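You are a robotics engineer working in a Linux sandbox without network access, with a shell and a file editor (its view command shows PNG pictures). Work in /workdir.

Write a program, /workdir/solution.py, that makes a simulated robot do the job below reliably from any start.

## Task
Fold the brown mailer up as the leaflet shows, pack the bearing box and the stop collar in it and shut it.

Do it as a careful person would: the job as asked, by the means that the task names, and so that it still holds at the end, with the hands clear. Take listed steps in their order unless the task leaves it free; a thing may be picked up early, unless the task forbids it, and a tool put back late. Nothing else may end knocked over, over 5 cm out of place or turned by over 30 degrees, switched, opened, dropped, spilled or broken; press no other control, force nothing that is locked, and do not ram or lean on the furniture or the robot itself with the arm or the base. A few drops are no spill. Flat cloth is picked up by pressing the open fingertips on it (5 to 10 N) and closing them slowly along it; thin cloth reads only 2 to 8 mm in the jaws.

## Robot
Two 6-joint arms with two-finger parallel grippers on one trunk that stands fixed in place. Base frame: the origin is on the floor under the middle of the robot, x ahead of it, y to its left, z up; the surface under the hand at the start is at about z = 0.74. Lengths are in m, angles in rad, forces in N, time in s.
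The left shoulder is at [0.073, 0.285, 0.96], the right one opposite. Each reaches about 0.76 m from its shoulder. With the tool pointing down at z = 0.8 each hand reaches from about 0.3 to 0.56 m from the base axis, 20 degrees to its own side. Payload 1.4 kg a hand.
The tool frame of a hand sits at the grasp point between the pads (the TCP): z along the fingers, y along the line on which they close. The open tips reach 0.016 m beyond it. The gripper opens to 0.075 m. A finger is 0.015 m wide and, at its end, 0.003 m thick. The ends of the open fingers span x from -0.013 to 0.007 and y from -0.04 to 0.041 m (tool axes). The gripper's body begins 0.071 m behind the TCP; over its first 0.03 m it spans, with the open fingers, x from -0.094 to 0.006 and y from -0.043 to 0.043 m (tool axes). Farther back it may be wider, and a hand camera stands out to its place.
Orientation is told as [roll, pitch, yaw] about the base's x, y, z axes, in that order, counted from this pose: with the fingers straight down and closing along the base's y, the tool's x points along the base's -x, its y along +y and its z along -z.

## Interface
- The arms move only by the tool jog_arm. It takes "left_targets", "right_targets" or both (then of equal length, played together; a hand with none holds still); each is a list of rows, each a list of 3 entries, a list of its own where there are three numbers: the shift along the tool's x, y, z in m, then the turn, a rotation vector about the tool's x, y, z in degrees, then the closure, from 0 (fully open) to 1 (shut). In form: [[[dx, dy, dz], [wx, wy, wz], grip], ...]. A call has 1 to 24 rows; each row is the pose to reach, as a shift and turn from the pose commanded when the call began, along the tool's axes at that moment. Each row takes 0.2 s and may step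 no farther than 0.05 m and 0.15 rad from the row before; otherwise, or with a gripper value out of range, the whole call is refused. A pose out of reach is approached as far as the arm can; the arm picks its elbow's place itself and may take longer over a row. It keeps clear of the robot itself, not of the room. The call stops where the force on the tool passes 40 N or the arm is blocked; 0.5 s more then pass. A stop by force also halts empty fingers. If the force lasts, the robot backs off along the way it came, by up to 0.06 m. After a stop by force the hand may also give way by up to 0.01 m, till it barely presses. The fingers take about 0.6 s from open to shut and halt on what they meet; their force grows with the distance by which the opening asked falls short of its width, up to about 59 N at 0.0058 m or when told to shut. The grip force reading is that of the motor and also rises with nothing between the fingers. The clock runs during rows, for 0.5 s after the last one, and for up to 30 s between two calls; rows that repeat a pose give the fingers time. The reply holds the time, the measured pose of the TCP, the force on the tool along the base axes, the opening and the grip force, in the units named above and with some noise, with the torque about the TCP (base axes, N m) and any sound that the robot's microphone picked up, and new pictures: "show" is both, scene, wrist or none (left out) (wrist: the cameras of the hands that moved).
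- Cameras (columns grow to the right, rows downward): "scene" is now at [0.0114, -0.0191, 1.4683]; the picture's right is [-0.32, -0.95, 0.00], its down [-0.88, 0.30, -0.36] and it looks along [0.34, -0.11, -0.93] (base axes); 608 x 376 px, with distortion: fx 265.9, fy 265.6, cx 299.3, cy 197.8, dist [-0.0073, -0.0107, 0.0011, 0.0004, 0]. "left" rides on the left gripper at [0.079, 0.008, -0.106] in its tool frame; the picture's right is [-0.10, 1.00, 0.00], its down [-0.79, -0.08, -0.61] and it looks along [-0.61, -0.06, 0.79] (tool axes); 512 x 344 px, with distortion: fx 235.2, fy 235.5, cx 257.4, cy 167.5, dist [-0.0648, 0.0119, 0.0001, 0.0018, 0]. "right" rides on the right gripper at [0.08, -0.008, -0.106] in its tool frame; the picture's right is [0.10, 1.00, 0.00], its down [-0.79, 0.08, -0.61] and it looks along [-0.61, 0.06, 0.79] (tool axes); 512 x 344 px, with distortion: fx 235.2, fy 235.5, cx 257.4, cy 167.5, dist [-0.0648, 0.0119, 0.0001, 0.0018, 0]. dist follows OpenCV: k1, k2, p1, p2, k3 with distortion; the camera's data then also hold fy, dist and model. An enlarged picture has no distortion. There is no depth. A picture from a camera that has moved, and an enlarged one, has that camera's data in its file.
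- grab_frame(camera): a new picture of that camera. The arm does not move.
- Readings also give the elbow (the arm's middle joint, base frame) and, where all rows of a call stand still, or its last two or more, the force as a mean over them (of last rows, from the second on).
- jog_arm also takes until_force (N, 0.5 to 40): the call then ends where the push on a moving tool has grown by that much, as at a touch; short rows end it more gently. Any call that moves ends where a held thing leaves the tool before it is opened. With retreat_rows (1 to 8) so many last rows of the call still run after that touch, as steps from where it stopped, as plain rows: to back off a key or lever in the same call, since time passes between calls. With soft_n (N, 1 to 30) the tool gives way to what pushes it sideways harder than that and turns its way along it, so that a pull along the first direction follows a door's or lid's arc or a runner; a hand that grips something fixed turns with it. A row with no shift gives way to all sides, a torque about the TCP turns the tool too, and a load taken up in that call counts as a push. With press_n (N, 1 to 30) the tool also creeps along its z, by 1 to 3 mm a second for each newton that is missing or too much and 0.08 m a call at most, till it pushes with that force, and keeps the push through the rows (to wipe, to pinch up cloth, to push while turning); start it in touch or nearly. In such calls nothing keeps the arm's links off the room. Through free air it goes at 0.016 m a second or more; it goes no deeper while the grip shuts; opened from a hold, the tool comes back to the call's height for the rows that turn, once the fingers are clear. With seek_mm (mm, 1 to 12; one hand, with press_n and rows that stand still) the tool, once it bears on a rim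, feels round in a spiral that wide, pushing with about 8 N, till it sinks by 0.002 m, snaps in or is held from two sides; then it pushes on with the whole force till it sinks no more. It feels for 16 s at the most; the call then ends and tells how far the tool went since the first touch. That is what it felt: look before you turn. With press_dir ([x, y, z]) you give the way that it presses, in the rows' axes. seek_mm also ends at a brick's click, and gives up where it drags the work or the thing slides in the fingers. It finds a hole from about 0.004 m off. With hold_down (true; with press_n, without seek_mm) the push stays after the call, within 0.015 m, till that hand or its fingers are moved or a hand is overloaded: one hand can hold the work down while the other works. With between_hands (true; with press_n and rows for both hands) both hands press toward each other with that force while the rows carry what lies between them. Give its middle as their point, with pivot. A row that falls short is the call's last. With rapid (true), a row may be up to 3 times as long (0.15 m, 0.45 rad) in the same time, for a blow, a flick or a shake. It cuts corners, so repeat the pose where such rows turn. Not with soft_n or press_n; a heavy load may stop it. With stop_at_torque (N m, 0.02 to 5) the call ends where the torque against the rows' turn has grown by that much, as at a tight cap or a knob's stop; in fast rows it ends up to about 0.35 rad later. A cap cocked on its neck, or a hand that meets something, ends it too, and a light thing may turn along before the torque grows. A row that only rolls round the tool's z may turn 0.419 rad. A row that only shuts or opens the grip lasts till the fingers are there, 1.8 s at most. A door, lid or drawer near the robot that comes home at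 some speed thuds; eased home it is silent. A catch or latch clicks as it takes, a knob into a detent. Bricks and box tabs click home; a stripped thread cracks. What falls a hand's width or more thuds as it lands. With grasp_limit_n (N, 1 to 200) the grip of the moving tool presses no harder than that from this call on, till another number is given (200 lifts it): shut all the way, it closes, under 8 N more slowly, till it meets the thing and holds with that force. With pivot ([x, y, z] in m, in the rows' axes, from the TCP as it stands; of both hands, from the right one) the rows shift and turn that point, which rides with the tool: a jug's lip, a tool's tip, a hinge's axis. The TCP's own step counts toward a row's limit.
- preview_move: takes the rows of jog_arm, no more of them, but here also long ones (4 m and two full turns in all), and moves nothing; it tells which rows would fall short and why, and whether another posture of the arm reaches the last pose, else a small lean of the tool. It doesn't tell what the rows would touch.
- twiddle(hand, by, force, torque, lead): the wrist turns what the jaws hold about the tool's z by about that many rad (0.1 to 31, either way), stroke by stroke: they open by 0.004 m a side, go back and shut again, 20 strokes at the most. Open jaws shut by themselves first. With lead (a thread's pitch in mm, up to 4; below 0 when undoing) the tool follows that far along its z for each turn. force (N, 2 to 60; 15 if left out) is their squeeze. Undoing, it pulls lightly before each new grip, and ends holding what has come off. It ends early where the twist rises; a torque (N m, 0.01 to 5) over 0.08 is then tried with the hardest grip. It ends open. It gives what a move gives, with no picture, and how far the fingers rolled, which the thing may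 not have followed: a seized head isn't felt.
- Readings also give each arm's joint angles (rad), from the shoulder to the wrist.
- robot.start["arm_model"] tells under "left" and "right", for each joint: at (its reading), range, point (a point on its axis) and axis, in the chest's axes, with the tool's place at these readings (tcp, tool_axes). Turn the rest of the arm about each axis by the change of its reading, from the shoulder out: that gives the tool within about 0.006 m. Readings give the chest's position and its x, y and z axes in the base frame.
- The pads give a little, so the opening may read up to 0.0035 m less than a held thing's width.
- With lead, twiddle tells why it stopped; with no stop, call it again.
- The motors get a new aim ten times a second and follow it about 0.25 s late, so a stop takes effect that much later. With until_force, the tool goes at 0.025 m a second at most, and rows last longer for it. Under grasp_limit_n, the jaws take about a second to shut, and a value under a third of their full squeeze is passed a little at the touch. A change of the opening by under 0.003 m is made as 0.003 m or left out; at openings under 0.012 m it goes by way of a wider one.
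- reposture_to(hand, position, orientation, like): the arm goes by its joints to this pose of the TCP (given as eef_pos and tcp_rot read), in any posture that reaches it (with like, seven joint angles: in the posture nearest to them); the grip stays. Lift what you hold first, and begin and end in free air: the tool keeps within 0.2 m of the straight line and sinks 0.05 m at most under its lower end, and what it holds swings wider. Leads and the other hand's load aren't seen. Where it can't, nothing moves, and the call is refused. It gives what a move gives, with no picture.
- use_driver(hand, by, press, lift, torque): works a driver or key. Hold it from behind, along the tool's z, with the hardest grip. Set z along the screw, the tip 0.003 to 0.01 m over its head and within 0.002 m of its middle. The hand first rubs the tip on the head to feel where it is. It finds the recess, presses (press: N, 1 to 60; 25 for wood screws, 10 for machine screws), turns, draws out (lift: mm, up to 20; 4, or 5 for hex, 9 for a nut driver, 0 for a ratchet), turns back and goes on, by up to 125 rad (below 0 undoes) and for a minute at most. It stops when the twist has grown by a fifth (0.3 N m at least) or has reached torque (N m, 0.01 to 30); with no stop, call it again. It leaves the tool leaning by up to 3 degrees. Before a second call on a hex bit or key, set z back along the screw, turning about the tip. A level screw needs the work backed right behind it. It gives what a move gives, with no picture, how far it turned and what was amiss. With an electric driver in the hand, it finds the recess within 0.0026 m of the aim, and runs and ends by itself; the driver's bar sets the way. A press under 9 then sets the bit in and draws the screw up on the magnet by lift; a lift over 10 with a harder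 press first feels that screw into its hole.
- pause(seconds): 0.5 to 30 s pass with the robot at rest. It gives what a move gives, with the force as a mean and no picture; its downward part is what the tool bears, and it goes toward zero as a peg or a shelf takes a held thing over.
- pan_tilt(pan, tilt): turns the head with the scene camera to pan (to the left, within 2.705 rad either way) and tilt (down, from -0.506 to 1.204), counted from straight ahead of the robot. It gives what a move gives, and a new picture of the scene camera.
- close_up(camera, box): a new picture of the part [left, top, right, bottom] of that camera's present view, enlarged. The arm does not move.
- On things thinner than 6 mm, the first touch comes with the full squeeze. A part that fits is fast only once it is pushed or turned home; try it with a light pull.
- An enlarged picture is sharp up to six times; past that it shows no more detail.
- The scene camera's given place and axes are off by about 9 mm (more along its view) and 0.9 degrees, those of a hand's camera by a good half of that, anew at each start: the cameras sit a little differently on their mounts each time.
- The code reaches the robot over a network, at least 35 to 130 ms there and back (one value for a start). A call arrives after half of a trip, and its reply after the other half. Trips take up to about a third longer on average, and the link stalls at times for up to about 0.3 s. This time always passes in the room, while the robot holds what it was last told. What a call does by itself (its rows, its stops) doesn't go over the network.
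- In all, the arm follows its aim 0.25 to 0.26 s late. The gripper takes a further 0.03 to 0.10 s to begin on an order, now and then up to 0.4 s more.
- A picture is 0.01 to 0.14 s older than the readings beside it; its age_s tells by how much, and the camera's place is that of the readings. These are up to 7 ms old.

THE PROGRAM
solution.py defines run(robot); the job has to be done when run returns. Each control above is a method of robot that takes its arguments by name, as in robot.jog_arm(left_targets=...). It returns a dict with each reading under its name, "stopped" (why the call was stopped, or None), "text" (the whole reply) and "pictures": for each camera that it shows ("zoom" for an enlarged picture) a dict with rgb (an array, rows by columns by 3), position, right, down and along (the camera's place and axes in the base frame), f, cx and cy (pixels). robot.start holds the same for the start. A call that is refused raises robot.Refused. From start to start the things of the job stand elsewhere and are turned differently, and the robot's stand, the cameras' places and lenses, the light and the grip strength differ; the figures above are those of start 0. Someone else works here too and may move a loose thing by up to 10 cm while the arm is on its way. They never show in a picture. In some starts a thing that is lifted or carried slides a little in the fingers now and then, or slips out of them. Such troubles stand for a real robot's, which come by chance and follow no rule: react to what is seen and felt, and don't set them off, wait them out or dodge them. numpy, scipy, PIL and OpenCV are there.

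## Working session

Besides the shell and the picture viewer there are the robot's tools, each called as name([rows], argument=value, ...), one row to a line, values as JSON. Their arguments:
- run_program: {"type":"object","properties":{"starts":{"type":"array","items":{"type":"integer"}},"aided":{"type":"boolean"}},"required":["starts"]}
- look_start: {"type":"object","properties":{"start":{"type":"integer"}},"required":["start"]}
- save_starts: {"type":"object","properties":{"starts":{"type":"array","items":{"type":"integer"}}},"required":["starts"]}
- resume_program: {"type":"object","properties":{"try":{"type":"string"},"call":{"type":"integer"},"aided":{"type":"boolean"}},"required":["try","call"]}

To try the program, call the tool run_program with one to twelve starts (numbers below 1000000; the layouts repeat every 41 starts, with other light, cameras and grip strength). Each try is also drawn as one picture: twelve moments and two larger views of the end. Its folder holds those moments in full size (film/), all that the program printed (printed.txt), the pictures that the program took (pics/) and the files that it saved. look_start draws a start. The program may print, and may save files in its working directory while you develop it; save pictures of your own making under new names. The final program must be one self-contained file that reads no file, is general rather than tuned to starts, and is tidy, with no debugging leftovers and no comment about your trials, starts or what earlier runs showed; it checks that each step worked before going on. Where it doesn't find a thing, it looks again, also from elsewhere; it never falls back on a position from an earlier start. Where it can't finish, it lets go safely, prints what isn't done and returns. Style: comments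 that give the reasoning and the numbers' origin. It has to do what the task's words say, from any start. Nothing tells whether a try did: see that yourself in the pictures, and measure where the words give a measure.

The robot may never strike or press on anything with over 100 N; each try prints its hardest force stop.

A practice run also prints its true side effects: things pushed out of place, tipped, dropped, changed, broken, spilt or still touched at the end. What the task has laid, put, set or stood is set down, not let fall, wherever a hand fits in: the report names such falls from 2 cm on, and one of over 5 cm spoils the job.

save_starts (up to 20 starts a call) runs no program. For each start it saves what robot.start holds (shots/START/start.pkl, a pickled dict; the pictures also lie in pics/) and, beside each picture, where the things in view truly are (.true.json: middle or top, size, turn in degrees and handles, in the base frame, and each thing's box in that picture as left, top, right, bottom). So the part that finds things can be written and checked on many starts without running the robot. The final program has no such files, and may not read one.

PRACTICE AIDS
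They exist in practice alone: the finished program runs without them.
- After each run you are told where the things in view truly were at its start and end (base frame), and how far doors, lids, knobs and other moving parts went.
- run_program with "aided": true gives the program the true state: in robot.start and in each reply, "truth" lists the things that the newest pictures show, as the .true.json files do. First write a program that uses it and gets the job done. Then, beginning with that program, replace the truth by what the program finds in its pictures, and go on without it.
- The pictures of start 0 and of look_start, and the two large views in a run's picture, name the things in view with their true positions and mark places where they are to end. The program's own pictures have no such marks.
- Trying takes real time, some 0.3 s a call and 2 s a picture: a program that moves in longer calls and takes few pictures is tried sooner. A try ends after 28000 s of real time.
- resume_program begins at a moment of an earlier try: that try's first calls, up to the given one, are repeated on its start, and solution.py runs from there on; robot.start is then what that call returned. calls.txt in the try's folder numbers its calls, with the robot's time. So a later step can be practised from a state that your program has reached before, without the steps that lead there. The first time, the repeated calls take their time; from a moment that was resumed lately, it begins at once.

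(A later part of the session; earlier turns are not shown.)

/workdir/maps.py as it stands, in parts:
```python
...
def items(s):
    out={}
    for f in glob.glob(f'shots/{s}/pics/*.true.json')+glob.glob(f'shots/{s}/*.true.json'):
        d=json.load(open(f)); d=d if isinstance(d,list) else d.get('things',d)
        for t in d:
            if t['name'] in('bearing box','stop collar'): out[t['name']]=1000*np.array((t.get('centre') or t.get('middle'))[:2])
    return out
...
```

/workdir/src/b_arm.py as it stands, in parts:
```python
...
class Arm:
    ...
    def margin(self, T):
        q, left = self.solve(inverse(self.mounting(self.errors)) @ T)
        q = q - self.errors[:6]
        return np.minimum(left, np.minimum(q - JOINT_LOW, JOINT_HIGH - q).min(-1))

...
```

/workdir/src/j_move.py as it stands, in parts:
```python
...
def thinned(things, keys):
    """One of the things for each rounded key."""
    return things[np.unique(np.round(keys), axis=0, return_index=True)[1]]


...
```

```bash
cd /workdir && cat src/i_shut.py src/j_move.py src/k_goods.py; cat /tmp/m8.py
```

```text
from h_fold import *  #DEV


def facing(back, jaw):
    """Lean and roll of a hand whose wrist lies toward back and whose finger 1 lies toward jaw."""
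    z = -unit(back)
    y = unit(jaw - (jaw @ z) * z)
    return attitude_of(np.column_stack([np.cross(y, z), y, z]))


class Shutter(Folder):
    def on_wall(self, hand):
        way = self.way(hand, (91, -22, WALL + CARD), (30, -8, 0))
        self.touch(hand, way, 50)
        self.rig.go({hand: self.rig.here(hand, 26 * unit(0.4 * way.pose[:3, 2] - UP))}, step=14, settle=1)
        self.st('on wall', hand)

    def at_tuck(self, hand, lid, fold, slant, width=20, back=0, shift=0):
        T = panel_poses({**self.angles, 'lid': lid, 'tuck': fold})['tuck']
        wrist = vec(sin(slant), cos(slant), 0)
        lean = facing(T[:3, :3] @ wrist, T[:3, 2])
        return self.way(hand, apply(T, (35, TUCK_Y + 21, shift) + back * wrist), lean, width)

    def take_tuck(self, hand, tilt, slant, squeeze):
        rig, lid = self.rig, self.angles['lid'] - 4
        fold = max(tilt - lid, self.angles.get('tuck', 0))
        shift = -0.3 * (fold - self.angles.get('tuck', 0))
        rig.go({hand: [self.at_tuck(hand, lid, fold + 20, slant, OPENING, 110, shift - 16),
                       self.at_tuck(hand, lid, fold, slant, OPENING, 70, shift)]})
        rig.go({hand: [self.at_tuck(hand, lid, fold, slant, OPENING, 0, shift), self.at_tuck(hand, lid, fold, slant, 45, 0, -2)]}, step=15)
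        rig.gripping.add(hand)
        rig.go({hand: rig.way[hand]}, settle=4, grasp_limit_n=squeeze)
        self.st('gripped', hand)
        self.angles['lid'] = lid
        return lid

    def leave_tuck(self, hand):
        rig = self.rig
        rig.go({hand: rig.here(hand)}, step=10)
        rig.gripping.discard(hand)
        here = rig.here(hand).but(width=60)
        rig.go({hand: here}, settle=3, grasp_limit_n=200)
        rig.go({hand: here.but(here.point - 75 * here.pose[:3, 2])}, step=25)

    def fold_wing(self, hand):
        self.take_tuck(OTHER[hand], 2, 58, 45)
        self.crease_wing(hand)
        self.leave_tuck(OTHER[hand])

    def bend_tuck(self, hand):
        self.on_wall(OTHER[hand])
        lid = self.take_tuck(hand, 19, 35, 30)
        self.rig.go({hand: self.at_tuck(hand, min(lid, -25), 106, 35)}, step=15, settle=1)
        self.st('bent', hand)
        self.rig.go({hand: self.at_tuck(hand, lid, 58, 35)}, step=15)
        self.leave_tuck(hand)
        self.angles['tuck'] = 56

    def crease_wing(self, hand, gap=14):
        rig, R = self.rig, turn(0, max(self.angles['back'] + self.angles['lid'] + 2, 71))
        lean = facing(R @ (cos(28), sin(28), 0), -R[:, 2])

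        def path(fold, out=38, off=3):
            point, push = self.on('right wing', WING_X + out, LID_Y + 66, -off, right_wing=fold)
            return self.way(hand, point, lean, np.interp(fold, (15, 70, 110, 140), (0, 62, 62, 44)), -1, push)
        rig.go({hand: [path(0, 90, -20).but(force=0), path(0, 80, 12).but(force=0)]})
        rig.go({hand: path(0, 38, 12).but(force=0)}, step=20)
        self.st('behind', hand)
        self.bend(hand, path, 0, 138, 0.8, 7, stride=18)
        rig.go({hand: path(162).but(force=2 * path(162).force, width=36)}, step=8, settle=1)
        self.st('deep', hand)
        middle = Way.of(rig.way[hand].pose, 36)
        rig.go({hand: middle.but(width=gap)}, settle=3)
        self.st('pinched', hand)
        rig.go({hand: middle.but(width=70)}, settle=3)
        rig.go({hand: [path(110).but(force=0), path(80, 38, 12).but(force=0), path(80, 38, 50).but(force=0)]}, step=15)
        self.angles[hand + ' wing'] = 90

    def lower_lid(self, hand):
        rig, start = self.rig, self.angles['lid']

        def path(lid, off=4, x=64):
            point, push = self.on('lid', x, LID_Y + 85, -off, lid=lid)
            return self.way(hand, point, (np.interp(lid, (10, 70), (52, 30)), -7, 0), 0, 0, push)
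        rig.go({hand: [path(start, -30, 150).but(force=0), path(start, 26, 110).but(force=0), path(start, 26).but(force=0)]}, step=30)
        reached = self.bend(hand, path, start, 78, 0.8, 6, stride=18)
        self.ease(hand, path, reached, 25)
        self.let_go(hand, (60, 0, 50))
        self.angles['lid'] = 40
        return reached

    def tuck_in(self, hand):
        rig, start = self.rig, self.angles['lid']

        def finger(lid, fold, off=2.5):
            point, push = self.on('tuck', -12, TUCK_Y + 38, -off, lid=lid, tuck=fold)
            return self.way(hand, point, (26, -24, 90), 56, 1, push)

        def path(fold):
            return finger(np.interp(fold, (56, 112), (start, 53)), fold)
        rig.go({hand: [finger(start, 56, 70).but(force=0), finger(start, 56, 14).but(force=0)]}, step=30)
        self.bend(hand, path, 56, 110, 0.5, 7, stride=15)
        force = rig.way[hand].force
        for lid in (55, 60, 65, 70, 71, 71):
            way = finger(lid, 114)
            force = force + 0.14 * (way.point - rig.point(hand))
            rig.go({hand: way.but(force=force)}, step=5, settle=1)
            self.st(f'enter {lid} {force.round(1)}', hand)
        rig.go({hand: rig.here(hand, force - 3 * UP, -way.offset[1])}, step=5, settle=1)
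        self.st('rear', hand)

        def presser(lid, force):
            point, push = self.on('lid', -12, LID_Y + 58, -2.5, lid=lid)
            return self.way(hand, point, (18, 0, 90), OPENING, -1, force * push)
        for lid, force in ((78, 6), (91, 9), (91, 16)):
            rig.go({hand: presser(lid, force)}, step=7, settle=1)
            self.st(f'lid {lid} clicks {rig.clicks}', hand)
        self.let_go(hand)
        self.angles.update(lid=90, tuck=90)

    def shut(self, hand):
        self.bend_tuck(hand)
        self.rest(hand)
        self.locate('lid', 'tuck')
        self.lower_lid(hand)
        self.rest(hand)
        self.locate('lid', 'tuck')
        self.tuck_in(hand)
        self.let_go(OTHER[hand], (40, 0, 60))
from i_shut import *  #DEV


# ---------------------------------------------------------------- placing the mailer

def find_grips():
    """Spots where a fingertip catches the blank's edge: (x, y, inward, leeway, panel that must lie flat)."""
    half = [(146, -63, 135, 50, 'front'), (146, 63, 225, 50, 'back'), (83, 231, 216, 50, 'back'),
            (227, 0, 180, 15, None)]
    grips = half + [(-x, y, 180 - inward, leeway, panel) for x, y, inward, leeway, panel in half]
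    grips.append((0, -114, 90, 40, 'front'))

    def faces(a, b):
        return abs(wrap(angle(b[1] - a[1], b[0] - a[0]) - a[2])) < a[3]
    # Two tips hold the blank if each lies where the other pushes; 230 mm leave room for both hands.
    return [(a, b) for a in grips for b in grips if faces(a, b) and faces(b, a) and np.hypot(a[0] - b[0], a[1] - b[1]) > 230]


GRIPS = find_grips()
MIDDLE = vec(0, 65, 0)      # of the flat blank's area
LOW = 34                    # what stays higher than this passes well over the goods


def upright(hand, point):
    """A shut hand at a point of the bench, leaning just a little for reach or off the shelf."""
    away = point[:2] - (60, 300 * SIDE[hand])
    lean = np.interp(np.linalg.norm(away), (400, 500), (0, -12)) * unit(away)
    lean[0] += np.interp(point[0], (200, 260), (12, 0))
    return Way(np.r_[point, 0, 0, 0, -lean[1], lean[0], -60 * SIDE[hand] + 0.4 * angle(away[1], away[0]), 0, 0])


def remoteness(places, goal):
    """How far the blank has yet to go, in mm; a degree moves the fingertips by about 2.5 mm."""
    shift = apply(on_table(places), MIDDLE) - apply(on_table(goal), MIDDLE)
    return np.linalg.norm(shift, axis=-1) + 2.5 * abs(wrap(places[..., 2] - goal[2]))


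def low_card(place, angles):
    return [ring for ring in footprint(place, angles) if ring[:, 2].min() < TABLE + LOW]


def thinned(things, keys):
    """One of the things for each rounded key."""
    return things[np.unique(np.round(keys), axis=0, return_index=True)[1]]


class Script:
    """What a step takes up round the mailer: hand poses, card, and spots that need bench under them."""

    def __init__(self, job, step, angles):
        double, frame = copy(job), inverse(on_table(job.place))
        double.rig, double.angles = Rehearsal(job.rig), dict(angles)
        double.rest = double.locate = lambda *_: None
        getattr(double, step[0])(*step[1:])
        self.step, self.angles, self.poses = step, double.angles, {}
        for hand, ways in double.rig.noted.items():
            poses = frame @ np.array([way.pose for way in ways])
            self.poses[hand] = thinned(poses, np.hstack([poses[:, :3, 3] / 8, 12 * poses[:, :3, 0], 12 * poses[:, :3, 2]]))
        tips = apply(frame, [way.point for ways in double.rig.noted.values() for way in ways])
        self.feet = np.vstack([tips[tips[:, 2] < 8], RINGS['base']])
        self.card, self.before = apply(frame, np.vstack(footprint(job.place, angles))), angles
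        hands = apply(np.vstack(list(self.poses.values())), hand_points(OPENING)).reshape(-1, 3)
        hands = hands[np.hypot(hands[:, 0] / 2, hands[:, 1]) > 90]      # the rest is far from shelf and leaflet
        self.hands = thinned(hands, hands / 14)

    def room(self, rig, places, floor=-25):
        """Least clearance in mm with the mailer at each place. Places below floor are spared further tests."""
        if len(places) > 1000:
            return np.concatenate([self.room(rig, part, floor) for part in np.array_split(places, len(places) // 500)])
        tests = [lambda F, hand=hand: 3 * rig.arms[hand].margin(F[:, None] @ self.poses[hand]) for hand in SIDE]
        tests += [lambda F: rig.bench.margin(apply(F, self.feet)), lambda F: rig.bench.leaflet_gap(apply(F, self.card)),
                  lambda F: rig.gap(apply(F, self.hands))]
        tests += [lambda F, hand=hand: rig.gap(rig.arms[hand].wrist_motor(F[:, None] @ self.poses[hand])).min(-1)
                  for hand in SIDE]
        frames, room = on_table(places), np.full(len(places), np.inf)
        for test in tests:
            left = room > floor
            if left.any():
                room[left] = np.minimum(room[left], test(frames[left]).min(-1))
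        return room

    def low_parts(self, place):
        """Outlines of all that comes near enough to the bench to brush one of the goods."""
        outlines, hand = low_card(place, self.before), np.vstack([hand_points(OPENING), *hand_solids(OPENING)[:8]])
        for points in apply(on_table(place) @ np.vstack(list(self.poses.values())), hand):
            low = points[points[:, 2] < TABLE + LOW, :2]
            if len(low):
                outlines.append(cv2.convexHull(low.astype(np.float32))[:, 0])
        return outlines


# Places worth trying. Near yaw -90 the steps that need both arms far out leave little leeway.
PLACES = block(range(290, 471, 10), range(-120, 121, 15), (-125, -115, -106, *range(-100, -79, 2), -74, -65, -55))
ROOMY = 12      # mm of clearance to plan with: slides end up to 5 mm off, and the mailer creeps


class Mover(Shutter):
    """Slides the mailer about: no one place on the bench lets the arms reach every fold."""

    def map_reach(self):
        """Notes where on the bench each hand can set an upright fingertip down."""
        self.spots = Grid((100, -700), (720, 720), 20)
        points = np.column_stack([self.spots.points, np.full(len(self.spots.points), TABLE)])
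        self.reach = {}
        for hand in SIDE:
            ways = [upright(hand, point) for point in points]
            room = np.minimum(*(self.rig.room(hand, np.array([way.raised(z).pose for way in ways]), 0) for z in (0, 60)))
            self.reach[hand] = np.minimum(room, self.rig.bench.margin(points)).reshape(self.spots.shape)

    def choose_place(self, scripts, near):
        """The place that serves the most of the coming steps: (place, its clearance, how many it serves)."""
        # The side flaps' ends must stay in reach there, or the mailer could not be slid on from it.
        ends = [self.spots.lookup(self.reach[hand], apply(on_table(PLACES), (-227 * s, 0, 0))) for hand, s in SIDE.items()]
        places = PLACES[np.minimum(*ends) >= min(20, np.minimum(*ends).max())]
        least, count = np.full(len(places), np.inf), 0
        for script in scripts:
            room = np.minimum(least, script.room(self.rig, places, -25 if count == 0 else 0))
            good = room >= (min(ROOMY, room.max()) if count == 0 else min(ROOMY, least.max()))
            if not good.any():
                break
            places, least, count = places[good], room[good], count + 1
        best = np.argmax(np.minimum(least, 30) - 0.03 * remoteness(places, near))
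        return places[best], least[best], count

    def plan_stroke(self, place, angles, goal, obstacles=()):
        """The slide that brings the mailer closest to goal: (places on the way, a grip for each hand)."""
        bench, start, end = self.rig.bench, apply(on_table(place), MIDDLE), apply(on_table(goal), MIDDLE)
        changes = np.array([(*(far * (end - start) + aside)[:2], share * wrap(goal[2] - place[2]))
                            for far in (1, 0.5, 0) for share in (1, 0.75, 0.5, 0.35, 0.2, 0.1, 0)
                            for aside in block((0, -25, 25, -60, 60), (0, -50, 50), (0,))])
        paths = vec(*start[:2], place[2]) + changes[:, None] * np.linspace(0, 1, 10)[:, None]
        paths[..., :2] = apply(on_table(paths), -MIDDLE)[..., :2]
        frames = on_table(paths)
        card = apply(frames, apply(inverse(on_table(place)), np.vstack(footprint(place, angles))))
        gap = bench.leaflet_gap(card).min(-1)
        for obstacle in obstacles:
            gap = np.minimum(gap, np.linalg.norm(card[..., :2] - obstacle[:2], axis=-1).min(-1) - 40)
        support = bench.margin(apply(frames, MIDDLE))
        fine = ((gap >= np.minimum(gap[:, :1] - 2, 10)) & (support >= np.minimum(support[:, :1] - 4, 70))).all(1)
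        best = (remoteness(place, goal), None)
        for grips in GRIPS:
            if all(abs(angles.get(grip[4], 0)) < 12 for grip in grips):
                left, right = (apply(frames, (*grip[:2], 0)) for grip in grips)
                room = np.minimum(self.spots.lookup(self.reach['left'], left), self.spots.lookup(self.reach['right'], right))
                room = np.minimum(room, left[..., 1] - right[..., 1] - 30).min(1)      # the arms must not cross
                cost = np.where(fine & (room > 10), remoteness(paths[:, -1], goal) - 0.05 * np.minimum(room, 40), np.inf)
                if cost.min() < best[0] - 4 * (best[1] is None):
                    best = (cost.min(), (paths[cost.argmin()], dict(zip(SIDE, grips))))
        return best[1]

    def plan_strokes(self, place, angles, goal):
        """All slides from place to goal, as far as any can be found."""
        strokes = []
        while len(strokes) < 8 and remoteness(place, goal) > 10 and (stroke := self.plan_stroke(place, angles, goal)):
            strokes.append(stroke)
            place = stroke[0][-1]
        return strokes

    def slide(self, path, grips):
        """Two fingertips squeeze the blank between them with 3 N and take it along the path."""
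        rig, frames = self.rig, on_table(path)

        def tips(k, back, z, squeeze=0, down=0, drag=None):
            ways = {}
            for hand, (x, y, inward, _, _) in grips.items():
                spot, across = vec(x, y, 0), vec(*grips[OTHER[hand]][:2], 0) - (x, y, 0)
                force = squeeze * frames[k, :3, :3] @ unit(across) - down * UP + (drag[hand] if drag else 0)
                point = apply(frames[k], spot - back * vec(cos(inward), sin(inward), 0) + z * UP)
                ways[hand] = upright(hand, point).but(force=force)
            return ways

        def go(*rows, **options):
            rig.go({hand: [row[hand] for row in rows] for hand in SIDE}, **options)
        go(tips(0, 14, 110 if self.angles else 60), tips(0, 14, 10))
        go(tips(0, 14, -1, 0, 2), tips(0, 0, -1, 4, 2), step=7, settle=1)
        self.st('in')
        # Joints and fingertips lose 1 to 3 N to friction: the least is added at once, the rest as the tips lag.
        tracks = {hand: apply(frames @ inverse(frames[0]), rig.point(hand)) * (1, 1, 0) for hand in SIDE}
        drags = [{hand: 1.2 * unit(track[k] - track[k - 1] + 1e-6) for hand, track in tracks.items()} for k in range(len(path))]
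        go(*(tips(k, 0, -1, 3, 2, drags[k]) for k in range(1, len(path))), step=12, settle=1)
        drag = drags[-1]
        for _ in range(5):
            lag = {hand: track[-1] - rig.point(hand) * (1, 1, 0) for hand, track in tracks.items()}
            line = unit(tracks['left'][-1] - tracks['right'][-1])
            slack = line * ((lag['left'] - lag['right']) @ line) / 2       # mere squeeze
            lag = {hand: lag[hand] - s * slack for hand, s in SIDE.items()}
            log('  lag', *(v[:2].round() for v in lag.values()))
            if max(map(np.linalg.norm, lag.values())) < 3:
                break
            drag = {hand: drag[hand] + 0.17 * lag[hand] for hand in SIDE}
            go(tips(-1, 0, -1, 3, 2, drag), step=6, settle=1)
        self.place = path[-1]
        self.st('slid')
        go(tips(-1, 0, 0), tips(-1, 10, 8), tips(-1, 14, 110 if self.angles else 60), step=20)

    def drag(self, goal):
        """Takes the tray to goal by its front wall."""
        rig, hand = self.rig, 'right' if self.place[1] + goal[1] < 60 else 'left'

        def astride():
            return self.way(hand, (30, -WALL_Y, 42), (12, -3, 90), 40)
        rig.go({hand: astride().raised(60)})
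        rig.go({hand: astride()}, step=15)
        rig.gripping.add(hand)
        rig.go({hand: astride()}, settle=4, grasp_limit_n=25)
        self.st('front wall', hand)
        pull = unit(np.r_[goal[:2] - self.place[:2], 0] + 1e-6)
        self.place = np.array(goal, float)
        rig.go({hand: astride().but(force=0.6 * pull)}, step=10, settle=2)
        self.st('dragged', hand)
        rig.gripping.discard(hand)
        rig.go({hand: rig.here(hand)}, settle=3, grasp_limit_n=200)
        self.let_go(hand, (10, 0, 70))
from j_move import *  #DEV


# ---------------------------------------------------------------- handling the goods

def holding(spot, roll, pitch, floor=0):
    """Level jaws round a thing at spot, the hand pitched toward its camera, the tips 4 mm off the floor."""
    lean = (pitch * sin(roll), -pitch * cos(roll), roll)
    way = Way.at((*spot[:2], AHEAD), (0, 0, floor + 4 + 6 * abs(sin(pitch))), lean, OPENING)
    return way.but(way.point - 8 * way.pose[:3, 2] / way.pose[2, 2] * (1, 1, 0))    # the pads bear 8 mm up


class Packer(Mover):
    """Moves the goods out of the way, and later into the tray."""

    def grasp(self, hand, spot, rolls, pitch):
        """The best way to hold a thing at spot with one of these rolls: (merit, roll)."""
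        card = np.vstack([apply(on_table(self.place) @ T, EDGES[name][0]) for name, T in panel_poses(self.angles).items()])
        card = np.vstack([card[card[:, 2] > TABLE + 10], (0, 0, 0)])

        def merit(roll):
            way = holding(spot, roll, pitch)
            points = apply(inverse(way.pose), card)
            gap = min(box_gap(points, solid).min() for solid in hand_solids(OPENING))
            room = self.rig.room_along(hand, [way, way.raised(30), way.raised(70)])
            return min(room, gap + 10, 40) - 0.2 * abs(pitch) - 0.05 * abs(roll)
        return max((merit(roll), roll) for roll in wrap(rolls))

    def pick(self, item, hand, pitch):
        """Takes the item after a close look from above it; tells whether it is in the jaws."""
        rig, aimed = self.rig, item.place
        merit, roll = self.grasp(hand, aimed, item.rolls(), pitch)
        log('grasp', item.name, hand, aimed, roll, pitch, round(merit), rig.truth.get(item.name, {}).get('centre'))
        rig.go({hand: holding(aimed, roll, pitch).raised(60)}, settle=1)
        if not self.see(item, rig.hand_picture(hand), aimed):
            self.rest(hand)
            self.find(item)
            return False
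        change = item.place - aimed
        skew = 0 if item.round else (change[2] + 45) % 90 - 45
        if np.linalg.norm(change[:2]) > 15 or abs(skew) > 8:
            return False
        way = holding(item.place, roll + skew, pitch)
        rig.go({hand: [way.raised(30), way]}, step=15, settle=1)
        self.st('down', hand)
        rig.gripping.add(hand)
        rig.go({hand: way}, settle=4, grasp_limit_n=item.squeeze)
        self.st('grip', hand)
        if not self.holds(item, hand):
            self.release(hand, OPENING, way.raised(60))
        return hand in rig.gripping

    def holds(self, item, hand):
        """The pads give, so the opening reads up to 3.5 mm less than the item's width."""
        return abs(self.rig.width(hand) - item.width + 1.5) < 4

    def release(self, hand, width, away):
        rig = self.rig
        rig.gripping.discard(hand)
        rig.go({hand: [rig.here(hand).but(width=width)] * 3 + [away.but(width=width)]}, step=20, grasp_limit_n=200)

    def set_down(self, item, hand, goal):
        self.rig.go({hand: goal.raised(12)}, step=15)
        self.st('carried', hand)
        if not self.holds(item, hand):
            raise Missed(f'the {item.name} has slipped out')
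        self.rig.go({hand: goal.raised(-4)}, step=6, settle=1)
        self.st('set', hand)

    def free_spot(self, item, busy):
        """The nearest spot off the busy ground that is well on the bench, in plain view and in easy reach."""
        bench, points = self.rig.bench, self.spots.points
        stretch = np.hypot(points[:, 0] - 60, abs(points[:, 1]) - 300)
        wants = [busy(points) - 60, bench.margin(points) - 70, points[:, 0] - 300, 500 - stretch,
                 bench.leaflet_gap(np.column_stack([points, np.full(len(points), TABLE)])) - 100]
        wants += [np.linalg.norm(points - other.place[:2], axis=1) - 150 for other in self.items if other is not item]
        return points[np.argmax(np.minimum(wants, 0).sum(0) - 0.1 * np.linalg.norm(points - item.place[:2], axis=1))]

    def carrying_height(self, item, spot):
        """Just clear of the bench, where a slip does no harm, unless the other item lies in the way."""
        line = np.linspace(item.place[:2], spot[:2], 30)
        gap = min(np.linalg.norm(line - other.place[:2], axis=1).min() for other in self.items if other is not item)
        return 14 if gap > 90 else 36

    def park(self, item, spot):
        rig, rolls = self.rig, np.arange(-90, 91, 30)
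        choices = [(hand, pitch) for hand in SIDE for pitch in (0, 20, -20, 35, -35)]
        at_item = [self.grasp(hand, item.place, item.rolls(), pitch)[0] for hand, pitch in choices]
        # A spot beyond the reach of the hand that gets at the item takes a stop between the arms.
        for spot in (spot, vec(self.place[0], 0)):
            merits = np.minimum(at_item, [self.grasp(hand, spot, rolls, pitch)[0] for hand, pitch in choices])
            if merits.max() > min(0, max(at_item) - 5):
                break
        if merits.max() < -10:
            raise Failed(f'no hand can get at the {item.name}')
        hand, pitch = choices[merits.argmax()]
        if self.pick(item, hand, pitch):
            goal = holding(spot, self.grasp(hand, spot, rolls, pitch)[1], pitch)
            height = self.carrying_height(item, spot)
            rig.go({hand: [rig.way[hand].raised(height), goal.raised(height)]}, step=20)
            self.set_down(item, hand, goal)
            self.release(hand, OPENING, goal.raised(60))
            item.place = vec(*spot, 0)
            if not self.see(item, rig.hand_picture(hand), spot):
                self.rest(hand)
                self.find(item)
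        self.rest(hand)

    def stowing(self, item):
        """The hand that will pack the item, its merit at the item, and the way that sets it in the tray."""
        (x, y), roll, pitch = item.berth
        merit, hand = max((self.grasp(hand, item.place, item.rolls(), pitch)[0], hand) for hand in SIDE)
        spot = apply(on_table(self.place), (x, y, 0))
        return hand, merit, holding(spot, self.place[2] - AHEAD - SIDE[hand] * roll, pitch, CARD)

    def stow(self, item):
        rig, (hand, _, goal) = self.rig, self.stowing(item)
        if self.pick(item, hand, item.berth[2]):
            way = rig.way[hand]
            over = goal.but(goal.point + 90 * (UP + 0.4 * (goal.pose[:3, 2] / goal.pose[2, 2] - UP)))
            # It stays low, where a slip does no harm, until 260 mm from the tray's middle.
            share = max(1 - 260 / np.linalg.norm((way.point - goal.point)[:2]), 0)
            near = way.toward(goal, share)
            height = self.carrying_height(item, near.point)
            rig.go({hand: [way.raised(height), near.raised(height), near.toward(goal, 0.2 * (share > 0)).raised(90), over]}, step=30, settle=1)
            self.st('over', hand)
            self.set_down(item, hand, goal)
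            self.release(hand, item.width + 7, over)
        self.rest(hand)

    def packed(self, item):
        """Looks into the tray for the item."""
        picture = self.rig.close_up(apply(on_table(self.place), block((-110, 110), (-70, 70), (0, WALL))))
        found = self.see(item, picture, self.place, CARD)
        x, y, _ = apply(inverse(on_table(self.place)), (*item.place[:2], 0))
        log('packed?', item.name, found, round(x), round(y), self.rig.truth.get(item.name, {}).get('centre'))
        return found and abs(x) < 80 and abs(y) < 50
import sys,time; sys.path.insert(0,'/workdir'); sys.path.insert(0,'/workdir/src')
from l_run import *
import i_shut,dev,maps,l_run; i_shut.Packer=Packer
ims=[]
for s in range(10):
    j=pickle.load(open(f'surv/{s}.pkl','rb')); j.__class__=Foreman; rig=j.rig; rig.bench=Bench(rig.overview,j.place); j.angles={}; j.items=goods()
    for it in j.items: it.place=vec(*maps.items(s)[it.name],0)
    t=time.time(); j.map_reach(); out=[]; l_run.log=lambda *a:out.append(f'{a[3].astype(int)}{a[4]}x{a[5]}/{a[6]}')
    P=[]
    for h in('right','left'): out.append('\n   '+h[0]); P.append(j.plan(h)); out.append(round(P[-1][0]))
    _,sc,ground=max(P,key=lambda p:p[0]); g=rig.bench.grid; D=g.distance(g.fill(ground))
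    sp=[j.free_spot(it,lambda p:g.lookup(D,p)) for it in j.items]
    print(s,j.place.round(),round(time.time()-t),*out,[(g.lookup(D,it.place).round(),p,g.lookup(D,p).round()) for it,p in zip(j.items,sp)])
    rig.bench.from_leaflet=1-rig.bench.behind_leaflet*1; maps.B[s]=(rig.bench,j.place); im=maps.draw(s); M=(D<=0)[:250,30:420][::-1,::-1]; im[M]=im[M]*.7+(0,60,0)
    for p in sp: i=g.index(p); cv2.circle(im,(int(419-i[1]),int(249-i[0])),7,(0,0,255),2)
    ims.append(im)
maps.sheet(ims,4,.8)
```

```bash
cd /workdir && python - <<'E'
import re
p='src/j_move.py'; s=open(p).read()
s=s.replace("""        for hand, ways in double.rig.noted.items():
            poses = frame @ np.array([way.pose for way in ways])
            self.poses[hand] = thinned(poses, np.hstack([poses[:, :3, 3] / 8, 12 * poses[:, :3, 0], 12 * poses[:, :3, 2]]))
""","""        for hand, ways in double.rig.noted.items():
            if ways:
                poses = frame @ np.array([way.pose for way in ways])
                self.poses[hand] = thinned(poses, np.hstack([poses[:, :3, 3] / 8, 12 * poses[:, :3, 0], 12 * poses[:, :3, 2]]))
""")
s=s.replace("rig.arms[hand].margin(F[:, None] @ self.poses[hand]) for hand in SIDE]","rig.arms[hand].margin(F[:, None] @ self.poses[hand]) for hand in self.poses]")
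s=s.replace("""self.poses[hand])).min(-1)
                  for hand in SIDE]""","""self.poses[hand])).min(-1)
                  for hand in self.poses]""")
open(p,'w').write(s)
E
timeout 500 python /tmp/m8.py 2>&1 | cut -c1-330
```

```text
0 [355. -94. -20.] 11 
   r [320 -30 -90]33x1/1 [ 450  -15 -106]26x4/1 [460 -30 -90]38x8/1 [390 -15 -92]21x3/0 -20 
   l [320 -45 -65]33x1/1 [440  15 -88]17x5/1 [460  15 -90]38x7/1 [380   0 -90]21x3/0 -20 [(29.0, array([300, 320]), 73.0), (101.0, array([ 300, -400]), 90.0)]
1 [ 280.  -21. -105.] 11 
   r [ 300  -15 -106]30x1/1 [440  15 -94]18x5/1 [460  15 -90]38x7/1 [400 -30 -94]18x3/0 -20 
   l [310 -45 -86]30x1/1 [440  45 -84]17x5/1 [460  45 -90]38x7/1 [390 -30 -94]17x3/0 -20 [(-8.0, array([320, 380]), 72.0), (24.0, array([ 460, -400]), 64.0)]
2 [ 300.  -71. -122.] 11 
   r [ 320  -90 -106]47x1/1 [440 -30 -96]20x5/1 [460 -30 -90]38x7/1 [370 -15 -92]21x3/0 -20 
   l [310 -60 -84]30x1/1 [440  30 -86]21x5/1 [460  30 -90]38x7/1 [370 -15 -92]22x3/0 -20 [(14.0, array([300, 320]), 59.0), (55.0, array([ 340, -420]), 62.0)]
3 [ 408.    6. -103.] 7 
   r [ 370   30 -115]36x1/1 [ 440   60 -100]17x4/1 [ 450 -105  -92]15x8/1 [360 -45 -96]16x3/0 -20 
   l [340 -15 -98]0x1/1 [450  15 -82]28x4/1 [ 420   45 -100]26x2/1 [470  45 -94]27x6/1 [360 -45 -96]16x3/0 -40 [(12.0, array([560, 300]), 42.0), (-26.0, array([ 320, -460]), 64.0)]
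4 [ 376. -136.   38.] 11 
   r [310 -75 -94]30x1/2 [ 450  -45 -106]26x4/1 [460 -60 -90]38x8/1 [400   0 -90]18x3/0 -20 
   l [450 120 -74]18x5/2 [460  75 -94]20x8/1 [400   0 -90]19x3/0 -15 [(-88.0, array([320, 420]), 60.0), (114.0, array([ 300, -420]), 122.0)]
5 [ 238.   14. -115.] 13 
   r [ 290   90 -100]20x1/1 [ 450  120 -100]25x1/1 [ 410  -75 -115]22x3/1 [450 -15 -90]28x8/1 [380 -30 -94]17x3/0 -25 
   l [290 105 -80]20x1/1 [440  75 -82]18x4/1 [ 390  -30 -106]30x2/1 [430 -60 -84]30x6/1 [370 -45 -96]18x3/0 -25 [(87.0, array([300, 420]), 78.0), (-4.0, array([ 320, -460]), 67.0)]
6 [466. -63. -77.] 7 
   r [410 -75 -98]31x1/1 [ 470  -75 -100]24x4/1 [460 -75 -90]38x8/1 [390  15 -88]18x3/0 -20 
   l [430 120 -74]29x1/1 [470  75 -80]24x4/1 [470  75 -88]31x8/1 [390  15 -88]17x3/0 -20 [(-4.0, array([540, 340]), 65.0), (12.0, array([ 500, -500]), 72.0)]
7 [ 310. -179. -107.] 13 
   r [ 300   75 -106]30x1/1 [ 460   75 -106]32x1/1 [ 410  -30 -100]13x4/1 [460 -45 -90]38x7/1 [390  30 -86]20x3/0 -27 
   l [440 120 -74]16x5/3 [ 430   30 -100]35x2/1 [430  15 -84]30x6/1 [390  30 -86]21x3/0 -20 [(-11.0, array([300, 440]), 58.0), (120.0, array([ 460, -480]), 112.0)]
8 [ 377. -188.  -69.] 10 
   r [ 360 -120 -100]31x1/1 [450 -45 -96]30x5/1 [460 -45 -90]38x7/1 [370  15 -88]21x3/0 -20 
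   l [340 -60 -74]36x1/1 [450   0 -90]21x12/1 [370  15 -88]21x3/0 -15 [(-41.0, array([340, 360]), 61.0), (49.0, array([ 540, -440]), 70.0)]
9 [336.  14. -95.] 11 
   r [330  15 -96]36x1/0 [440 -75 -96]20x5/1 [460 -75 -90]38x7/1 [390 -15 -92]21x3/0 -20 
   l [330  15 -96]31x1/0 [440  30 -88]12x5/1 [460  30 -90]38x7/1 [390   0 -90]21x3/0 -23 [(-11.0, array([440, 340]), 68.0), (-118.0, array([ 300, -420]), 69.0)]
```

run_program(starts=[0,1,3,4,5,6,7,8,9,14], aided=true)

```text
start 0: the program ran to its end; ended at 556 s after 298 calls; force stops 0; side effects: none; picture: runs/082_start0/film.png
truly, at the start (base frame, m): brown mailer middle [0.36, -0.095, 0.741], turned -21.0 degrees; bearing box middle [0.224, 0.201, 0.749], turned -160.0 degrees; brown mailer inside top [0.361, -0.091, 0.743], turned -21.0 degrees; stop collar middle [0.279, -0.403, 0.748], turned -154.0 degrees; brown mailer left back ear middle [0.283, 0.027, 0.741], turned to 0.0 degrees (shut 90.0, open 0.0); brown mailer front wall middle [0.329, -0.177, 0.741], turned to 0.0 degrees (shut 90.0, open 0.0); brown mailer left outer wall middle [0.243, -0.051, 0.741], turned to -0.0 degrees (shut 90.0, open 0.0); brown mailer left wall top middle [0.21, -0.039, 0.741], turned to -0.0 degrees (shut 90.0, open 0.0); brown mailer left lid wing middle [0.323, 0.106, 0.741], turned to 0.0 degrees (shut 90.0, open 0.0); brown mailer left inner wall middle [0.178, -0.027, 0.741], turned to 0.0 degrees (shut 90.0, open 0.0); brown mailer back wall middle [0.391, -0.012, 0.741], turned to -0.0 degrees (shut 90.0, open 0.0); brown mailer right front ear middle [0.437, -0.217, 0.741], turned to -0.0 degrees (shut 90.0, open 0.0); brown mailer left front ear middle [0.222, -0.136, 0.741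], turned to -0.0 degrees (shut 90.0, open 0.0); brown mailer lid middle [0.421, 0.068, 0.741], turned to -0.0 degrees (shut 90.0, open 0.0); brown mailer right outer wall middle [0.477, -0.139, 0.741], turned to -0.0 degrees (shut 90.0, open 0.0); brown mailer right wall top middle [0.509, -0.151, 0.741], turned to 0.0 degrees (shut 90.0, open 0.0)
truly, at the end (base frame, m): brown mailer middle [0.445, 0.022, 0.741], turned -88.0 degrees; bearing box middle [0.303, 0.354, 0.749], turned 150.0 degrees; brown mailer inside top [0.449, 0.022, 0.743], turned -88.0 degrees; stop collar middle [0.279, -0.403, 0.748], turned -154.0 degrees; brown mailer right wall top middle [0.45, -0.11, 0.794], turned to 46.9 degrees (shut 90.0, open 0.0); brown mailer left inner wall middle [0.438, 0.216, 0.742], turned to 0.3 degrees (shut 90.0, open 0.0); brown mailer right inner wall middle [0.449, -0.08, 0.806], turned to 65.1 degrees (shut 90.0, open 0.0); brown mailer left wall top middle [0.439, 0.182, 0.742], turned to -0.3 degrees (shut 90.0, open 0.0); brown mailer left lid wing middle [0.526, 0.129, 0.855], turned to 18.0 degrees (shut 90.0, open 0.0); brown mailer left front ear middle [0.408, 0.112, 0.773], turned to 87.5 degrees (shut 90.0, open 0.0); brown mailer right front ear middle [0.415, -0.072, 0.773], turned to 84.3 degrees (shut 90.0, open 0.0); brown mailer right outer wall middle [0.449, -0.091, 0.766], turned to 51.2 degrees (shut 90.0, open 0.0); brown mailer left outer wall middle [0.44, 0.147, 0.742], turned to 0.0 degrees (shut 90.0, open 0.0); brown mailer right lid wing middle [0.54, -0.08, 0.852], turned to 0.0 degrees (shut 90.0, open 0.0); brown mailer left back ear middle [0.477, 0.119, 0.774], turned to 76.5 degrees (shut 90.0, open 0.0); brown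 mailer front wall middle [0.386, 0.02, 0.773], turned to 85.9 degrees (shut 90.0, open 0.0)
truly, parts that move: brown mailer left back ear turns from 90 (shut) to 0 (open) degrees: 0 at the start, -78.8 to 149.7 on the way, 76.5 at the end; brown mailer front wall turns from 90 (shut) to 0 (open) degrees: 0 at the start, 0 to 161.3 on the way, 85.9 at the end; brown mailer left outer wall turns from 90 (shut) to 0 (open) degrees: -0 at the start, -2.9 to 1 on the way, 0 at the end; brown mailer left wall top turns from 90 (shut) to 0 (open) degrees: -0 at the start, -0.3 to 1.2 on the way, -0.3 at the end; brown mailer left lid wing turns from 90 (shut) to 0 (open) degrees: 0 at the start, 0 to 47.5 on the way, 18 at the end; brown mailer left inner wall turns from 90 (shut) to 0 (open) degrees: 0 at the start, -0.1 to 1 on the way, 0.3 at the end; brown mailer back wall turns from 90 (shut) to 0 (open) degrees: -0 at the start, -0 to 162.6 on the way, 84.3 at the end; brown mailer right front ear turns from 90 (shut) to 0 (open) degrees: -0 at the start, -72.7 to 162.5 on the way, 84.3 at the end

start 1: the program ran to its end; ended at 128 s after 68 calls; force stops 0; side effects: none; picture: runs/082_start1/film.png
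truly, at the start (base frame, m): brown mailer middle [0.28, -0.018, 0.741], turned -105.0 degrees; bearing box middle [0.327, 0.3, 0.749], turned 162.0 degrees; brown mailer inside top [0.284, -0.019, 0.743], turned -105.0 degrees; stop collar middle [0.461, -0.359, 0.748], turned 2.0 degrees; brown mailer left wall top middle [0.322, 0.137, 0.741], turned to 0.0 degrees (shut 90.0, open 0.0); brown mailer left outer wall middle [0.313, 0.103, 0.741], turned to -0.0 degrees (shut 90.0, open 0.0); brown mailer left inner wall middle [0.331, 0.17, 0.741], turned to 0.0 degrees (shut 90.0, open 0.0); brown mailer left front ear middle [0.227, 0.116, 0.741], turned to -0.0 degrees (shut 90.0, open 0.0); brown mailer left back ear middle [0.394, 0.07, 0.741], turned to 0.0 degrees (shut 90.0, open 0.0); brown mailer front wall middle [0.195, 0.005, 0.741], turned to 0.0 degrees (shut 90.0, open 0.0); brown mailer back wall middle [0.365, -0.041, 0.741], turned to -0.0 degrees (shut 90.0, open 0.0); brown mailer left lid wing middle [0.476, 0.038, 0.741], turned to 0.0 degrees (shut 90.0, open 0.0); brown mailer lid middle [0.448, -0.064, 0.741], turned to -0.0 degrees (shut 90.0, open 0.0); brown mailer right outer wall middle [0.247, -0.138, 0.741], turned to -0.0 degrees (shut 90.0, open 0.0); brown mailer right front ear middle [0.166, -0.106, 0.741], turned to -0.0 degrees (shut 90.0, open 0.0); brown mailer right back ear middle [0.333, -0.151, 0.741], turned to 0.0 degrees (shut 90.0, open 0.0)
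truly, at the end (base frame, m): brown mailer middle [0.274, -0.011, 0.742], turned -105.0 degrees; bearing box middle [0.322, 0.338, 0.749], turned 178.0 degrees; brown mailer inside top [0.278, -0.012, 0.743], turned -105.0 degrees; stop collar middle [0.455, -0.44, 0.748], turned 2.0 degrees; brown mailer left inner wall middle [0.325, 0.177, 0.742], turned to 0.0 degrees (shut 90.0, open 0.0); brown mailer left wall top middle [0.316, 0.144, 0.742], turned to 0.0 degrees (shut 90.0, open 0.0); brown mailer right inner wall middle [0.223, -0.198, 0.742], turned to -0.0 degrees (shut 90.0, open 0.0); brown mailer right lid wing middle [0.415, -0.158, 0.748], turned to 15.5 degrees (shut 90.0, open 0.0); brown mailer right back ear middle [0.327, -0.144, 0.742], turned to 0.1 degrees (shut 90.0, open 0.0); brown mailer left outer wall middle [0.307, 0.11, 0.742], turned to 0.0 degrees (shut 90.0, open 0.0); brown mailer right wall top middle [0.232, -0.165, 0.742], turned to -0.0 degrees (shut 90.0, open 0.0); brown mailer left front ear middle [0.22, 0.123, 0.742], turned to 0.0 degrees (shut 90.0, open 0.0); brown mailer left back ear middle [0.388, 0.077, 0.742], turned to 0.0 degrees (shut 90.0, open 0.0); brown mailer right outer wall middle [0.241, -0.131, 0.742], turned to 0.0 degrees (shut 90.0, open 0.0); brown mailer left lid wing middle [0.47, 0.045, 0.742], turned to 0.0 degrees (shut 90.0, open 0.0); brown mailer lid middle [0.442, -0.057, 0.742], turned to 0.0 degrees (shut 90.0, open 0.0)
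truly, parts that move: brown mailer left wall top turns from 90 (shut) to 0 (open) degrees: 0 at the start, 0 to 0 on the way, 0 at the end; brown mailer left outer wall turns from 90 (shut) to 0 (open) degrees: -0 at the start, -0 to -0 on the way, 0 at the end; brown mailer left inner wall turns from 90 (shut) to 0 (open) degrees: 0 at the start, 0 to 0 on the way, 0 at the end; brown mailer left front ear turns from 90 (shut) to 0 (open) degrees: -0 at the start, -0 to -0 on the way, 0 at the end; brown mailer left back ear turns from 90 (shut) to 0 (open) degrees: 0 at the start, 0 to 0 on the way, 0 at the end; brown mailer front wall turns from 90 (shut) to 0 (open) degrees: 0 at the start, 0 to 0 on the way, 0 at the end; brown mailer back wall turns from 90 (shut) to 0 (open) degrees: -0 at the start, -0 to -0 on the way, -0 at the end; brown mailer left lid wing turns from 90 (shut) to 0 (open) degrees: 0 at the start, 0 to 0 on the way, 0 at the end

start 3: the program ran to its end; ended at 748 s after 415 calls; force stops 0; side effects: none; picture: runs/082_start3/film.png
truly, at the start (base frame, m): brown mailer middle [0.406, 0.012, 0.741], turned -102.0 degrees; bearing box middle [0.53, 0.283, 0.749], turned -60.0 degrees; brown mailer inside top [0.41, 0.011, 0.743], turned -102.0 degrees; stop collar middle [0.351, -0.25, 0.748], turned -42.0 degrees; brown mailer right front ear middle [0.298, -0.082, 0.741], turned to -0.0 degrees (shut 90.0, open 0.0); brown mailer left front ear middle [0.345, 0.143, 0.741], turned to -0.0 degrees (shut 90.0, open 0.0); brown mailer right wall top middle [0.373, -0.144, 0.741], turned to 0.0 degrees (shut 90.0, open 0.0); brown mailer right outer wall middle [0.38, -0.11, 0.741], turned to -0.0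 degrees (shut 90.0, open 0.0); brown mailer front wall middle [0.32, 0.03, 0.741], turned to 0.0 degrees (shut 90.0, open 0.0); brown mailer right inner wall middle [0.366, -0.178, 0.741], turned to 0.0 degrees (shut 90.0, open 0.0); brown mailer left outer wall middle [0.432, 0.135, 0.741], turned to -0.0 degrees (shut 90.0, open 0.0); brown mailer left wall top middle [0.439, 0.169, 0.741], turned to 0.0 degrees (shut 90.0, open 0.0); brown mailer right back ear middle [0.467, -0.118, 0.741], turned to 0.0 degrees (shut 90.0, open 0.0); brown mailer left inner wall middle [0.446, 0.202, 0.741], turned to 0.0 degrees (shut 90.0, open 0.0); brown mailer left back ear middle [0.515, 0.107, 0.741], turned to 0.0 degrees (shut 90.0, open 0.0); brown mailer back wall middle [0.492, -0.006, 0.741], turned to -0.0 degrees (shut 90.0, open 0.0)
truly, at the end (base frame, m): brown mailer middle [0.363, -0.186, 0.793], turned -56.0 degrees; bearing box middle [0.355, -0.019, 0.749], turned -96.0 degrees; brown mailer inside top [0.366, -0.184, 0.79], turned -56.0 degrees; stop collar middle [0.301, -0.319, 0.748], turned 17.0 degrees; brown mailer front wall middle [0.37, -0.181, 0.858], turned to 89.4 degrees (shut 90.0, open 0.0); brown mailer right outer wall middle [0.441, -0.247, 0.805], turned to 89.6 degrees (shut 90.0, open 0.0); brown mailer right inner wall middle [0.437, -0.24, 0.805], turned to 92.0 degrees (shut 90.0, open 0.0); brown mailer right wall top middle [0.463, -0.227, 0.817], turned to 87.4 degrees (shut 90.0, open 0.0); brown mailer left front ear middle [0.326, -0.102, 0.834], turned to 89.5 degrees (shut 90.0, open 0.0); brown mailer back wall middle [0.405, -0.158, 0.752], turned to 89.5 degrees (shut 90.0, open 0.0); brown mailer left outer wall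 middle [0.335, -0.092, 0.805], turned to 89.6 degrees (shut 90.0, open 0.0); brown mailer left wall top middle [0.361, -0.078, 0.817], turned to 88.2 degrees (shut 90.0, open 0.0); brown mailer right lid wing middle [0.534, -0.196, 0.763], turned to 17.1 degrees (shut 90.0, open 0.0); brown mailer lid middle [0.474, -0.11, 0.756], turned to -28.7 degrees (shut 90.0, open 0.0); brown mailer left lid wing middle [0.415, -0.023, 0.756], turned to -0.7 degrees (shut 90.0, open 0.0); leaflet middle [0.693, -0.268, 0.873], turned -127.0 degrees
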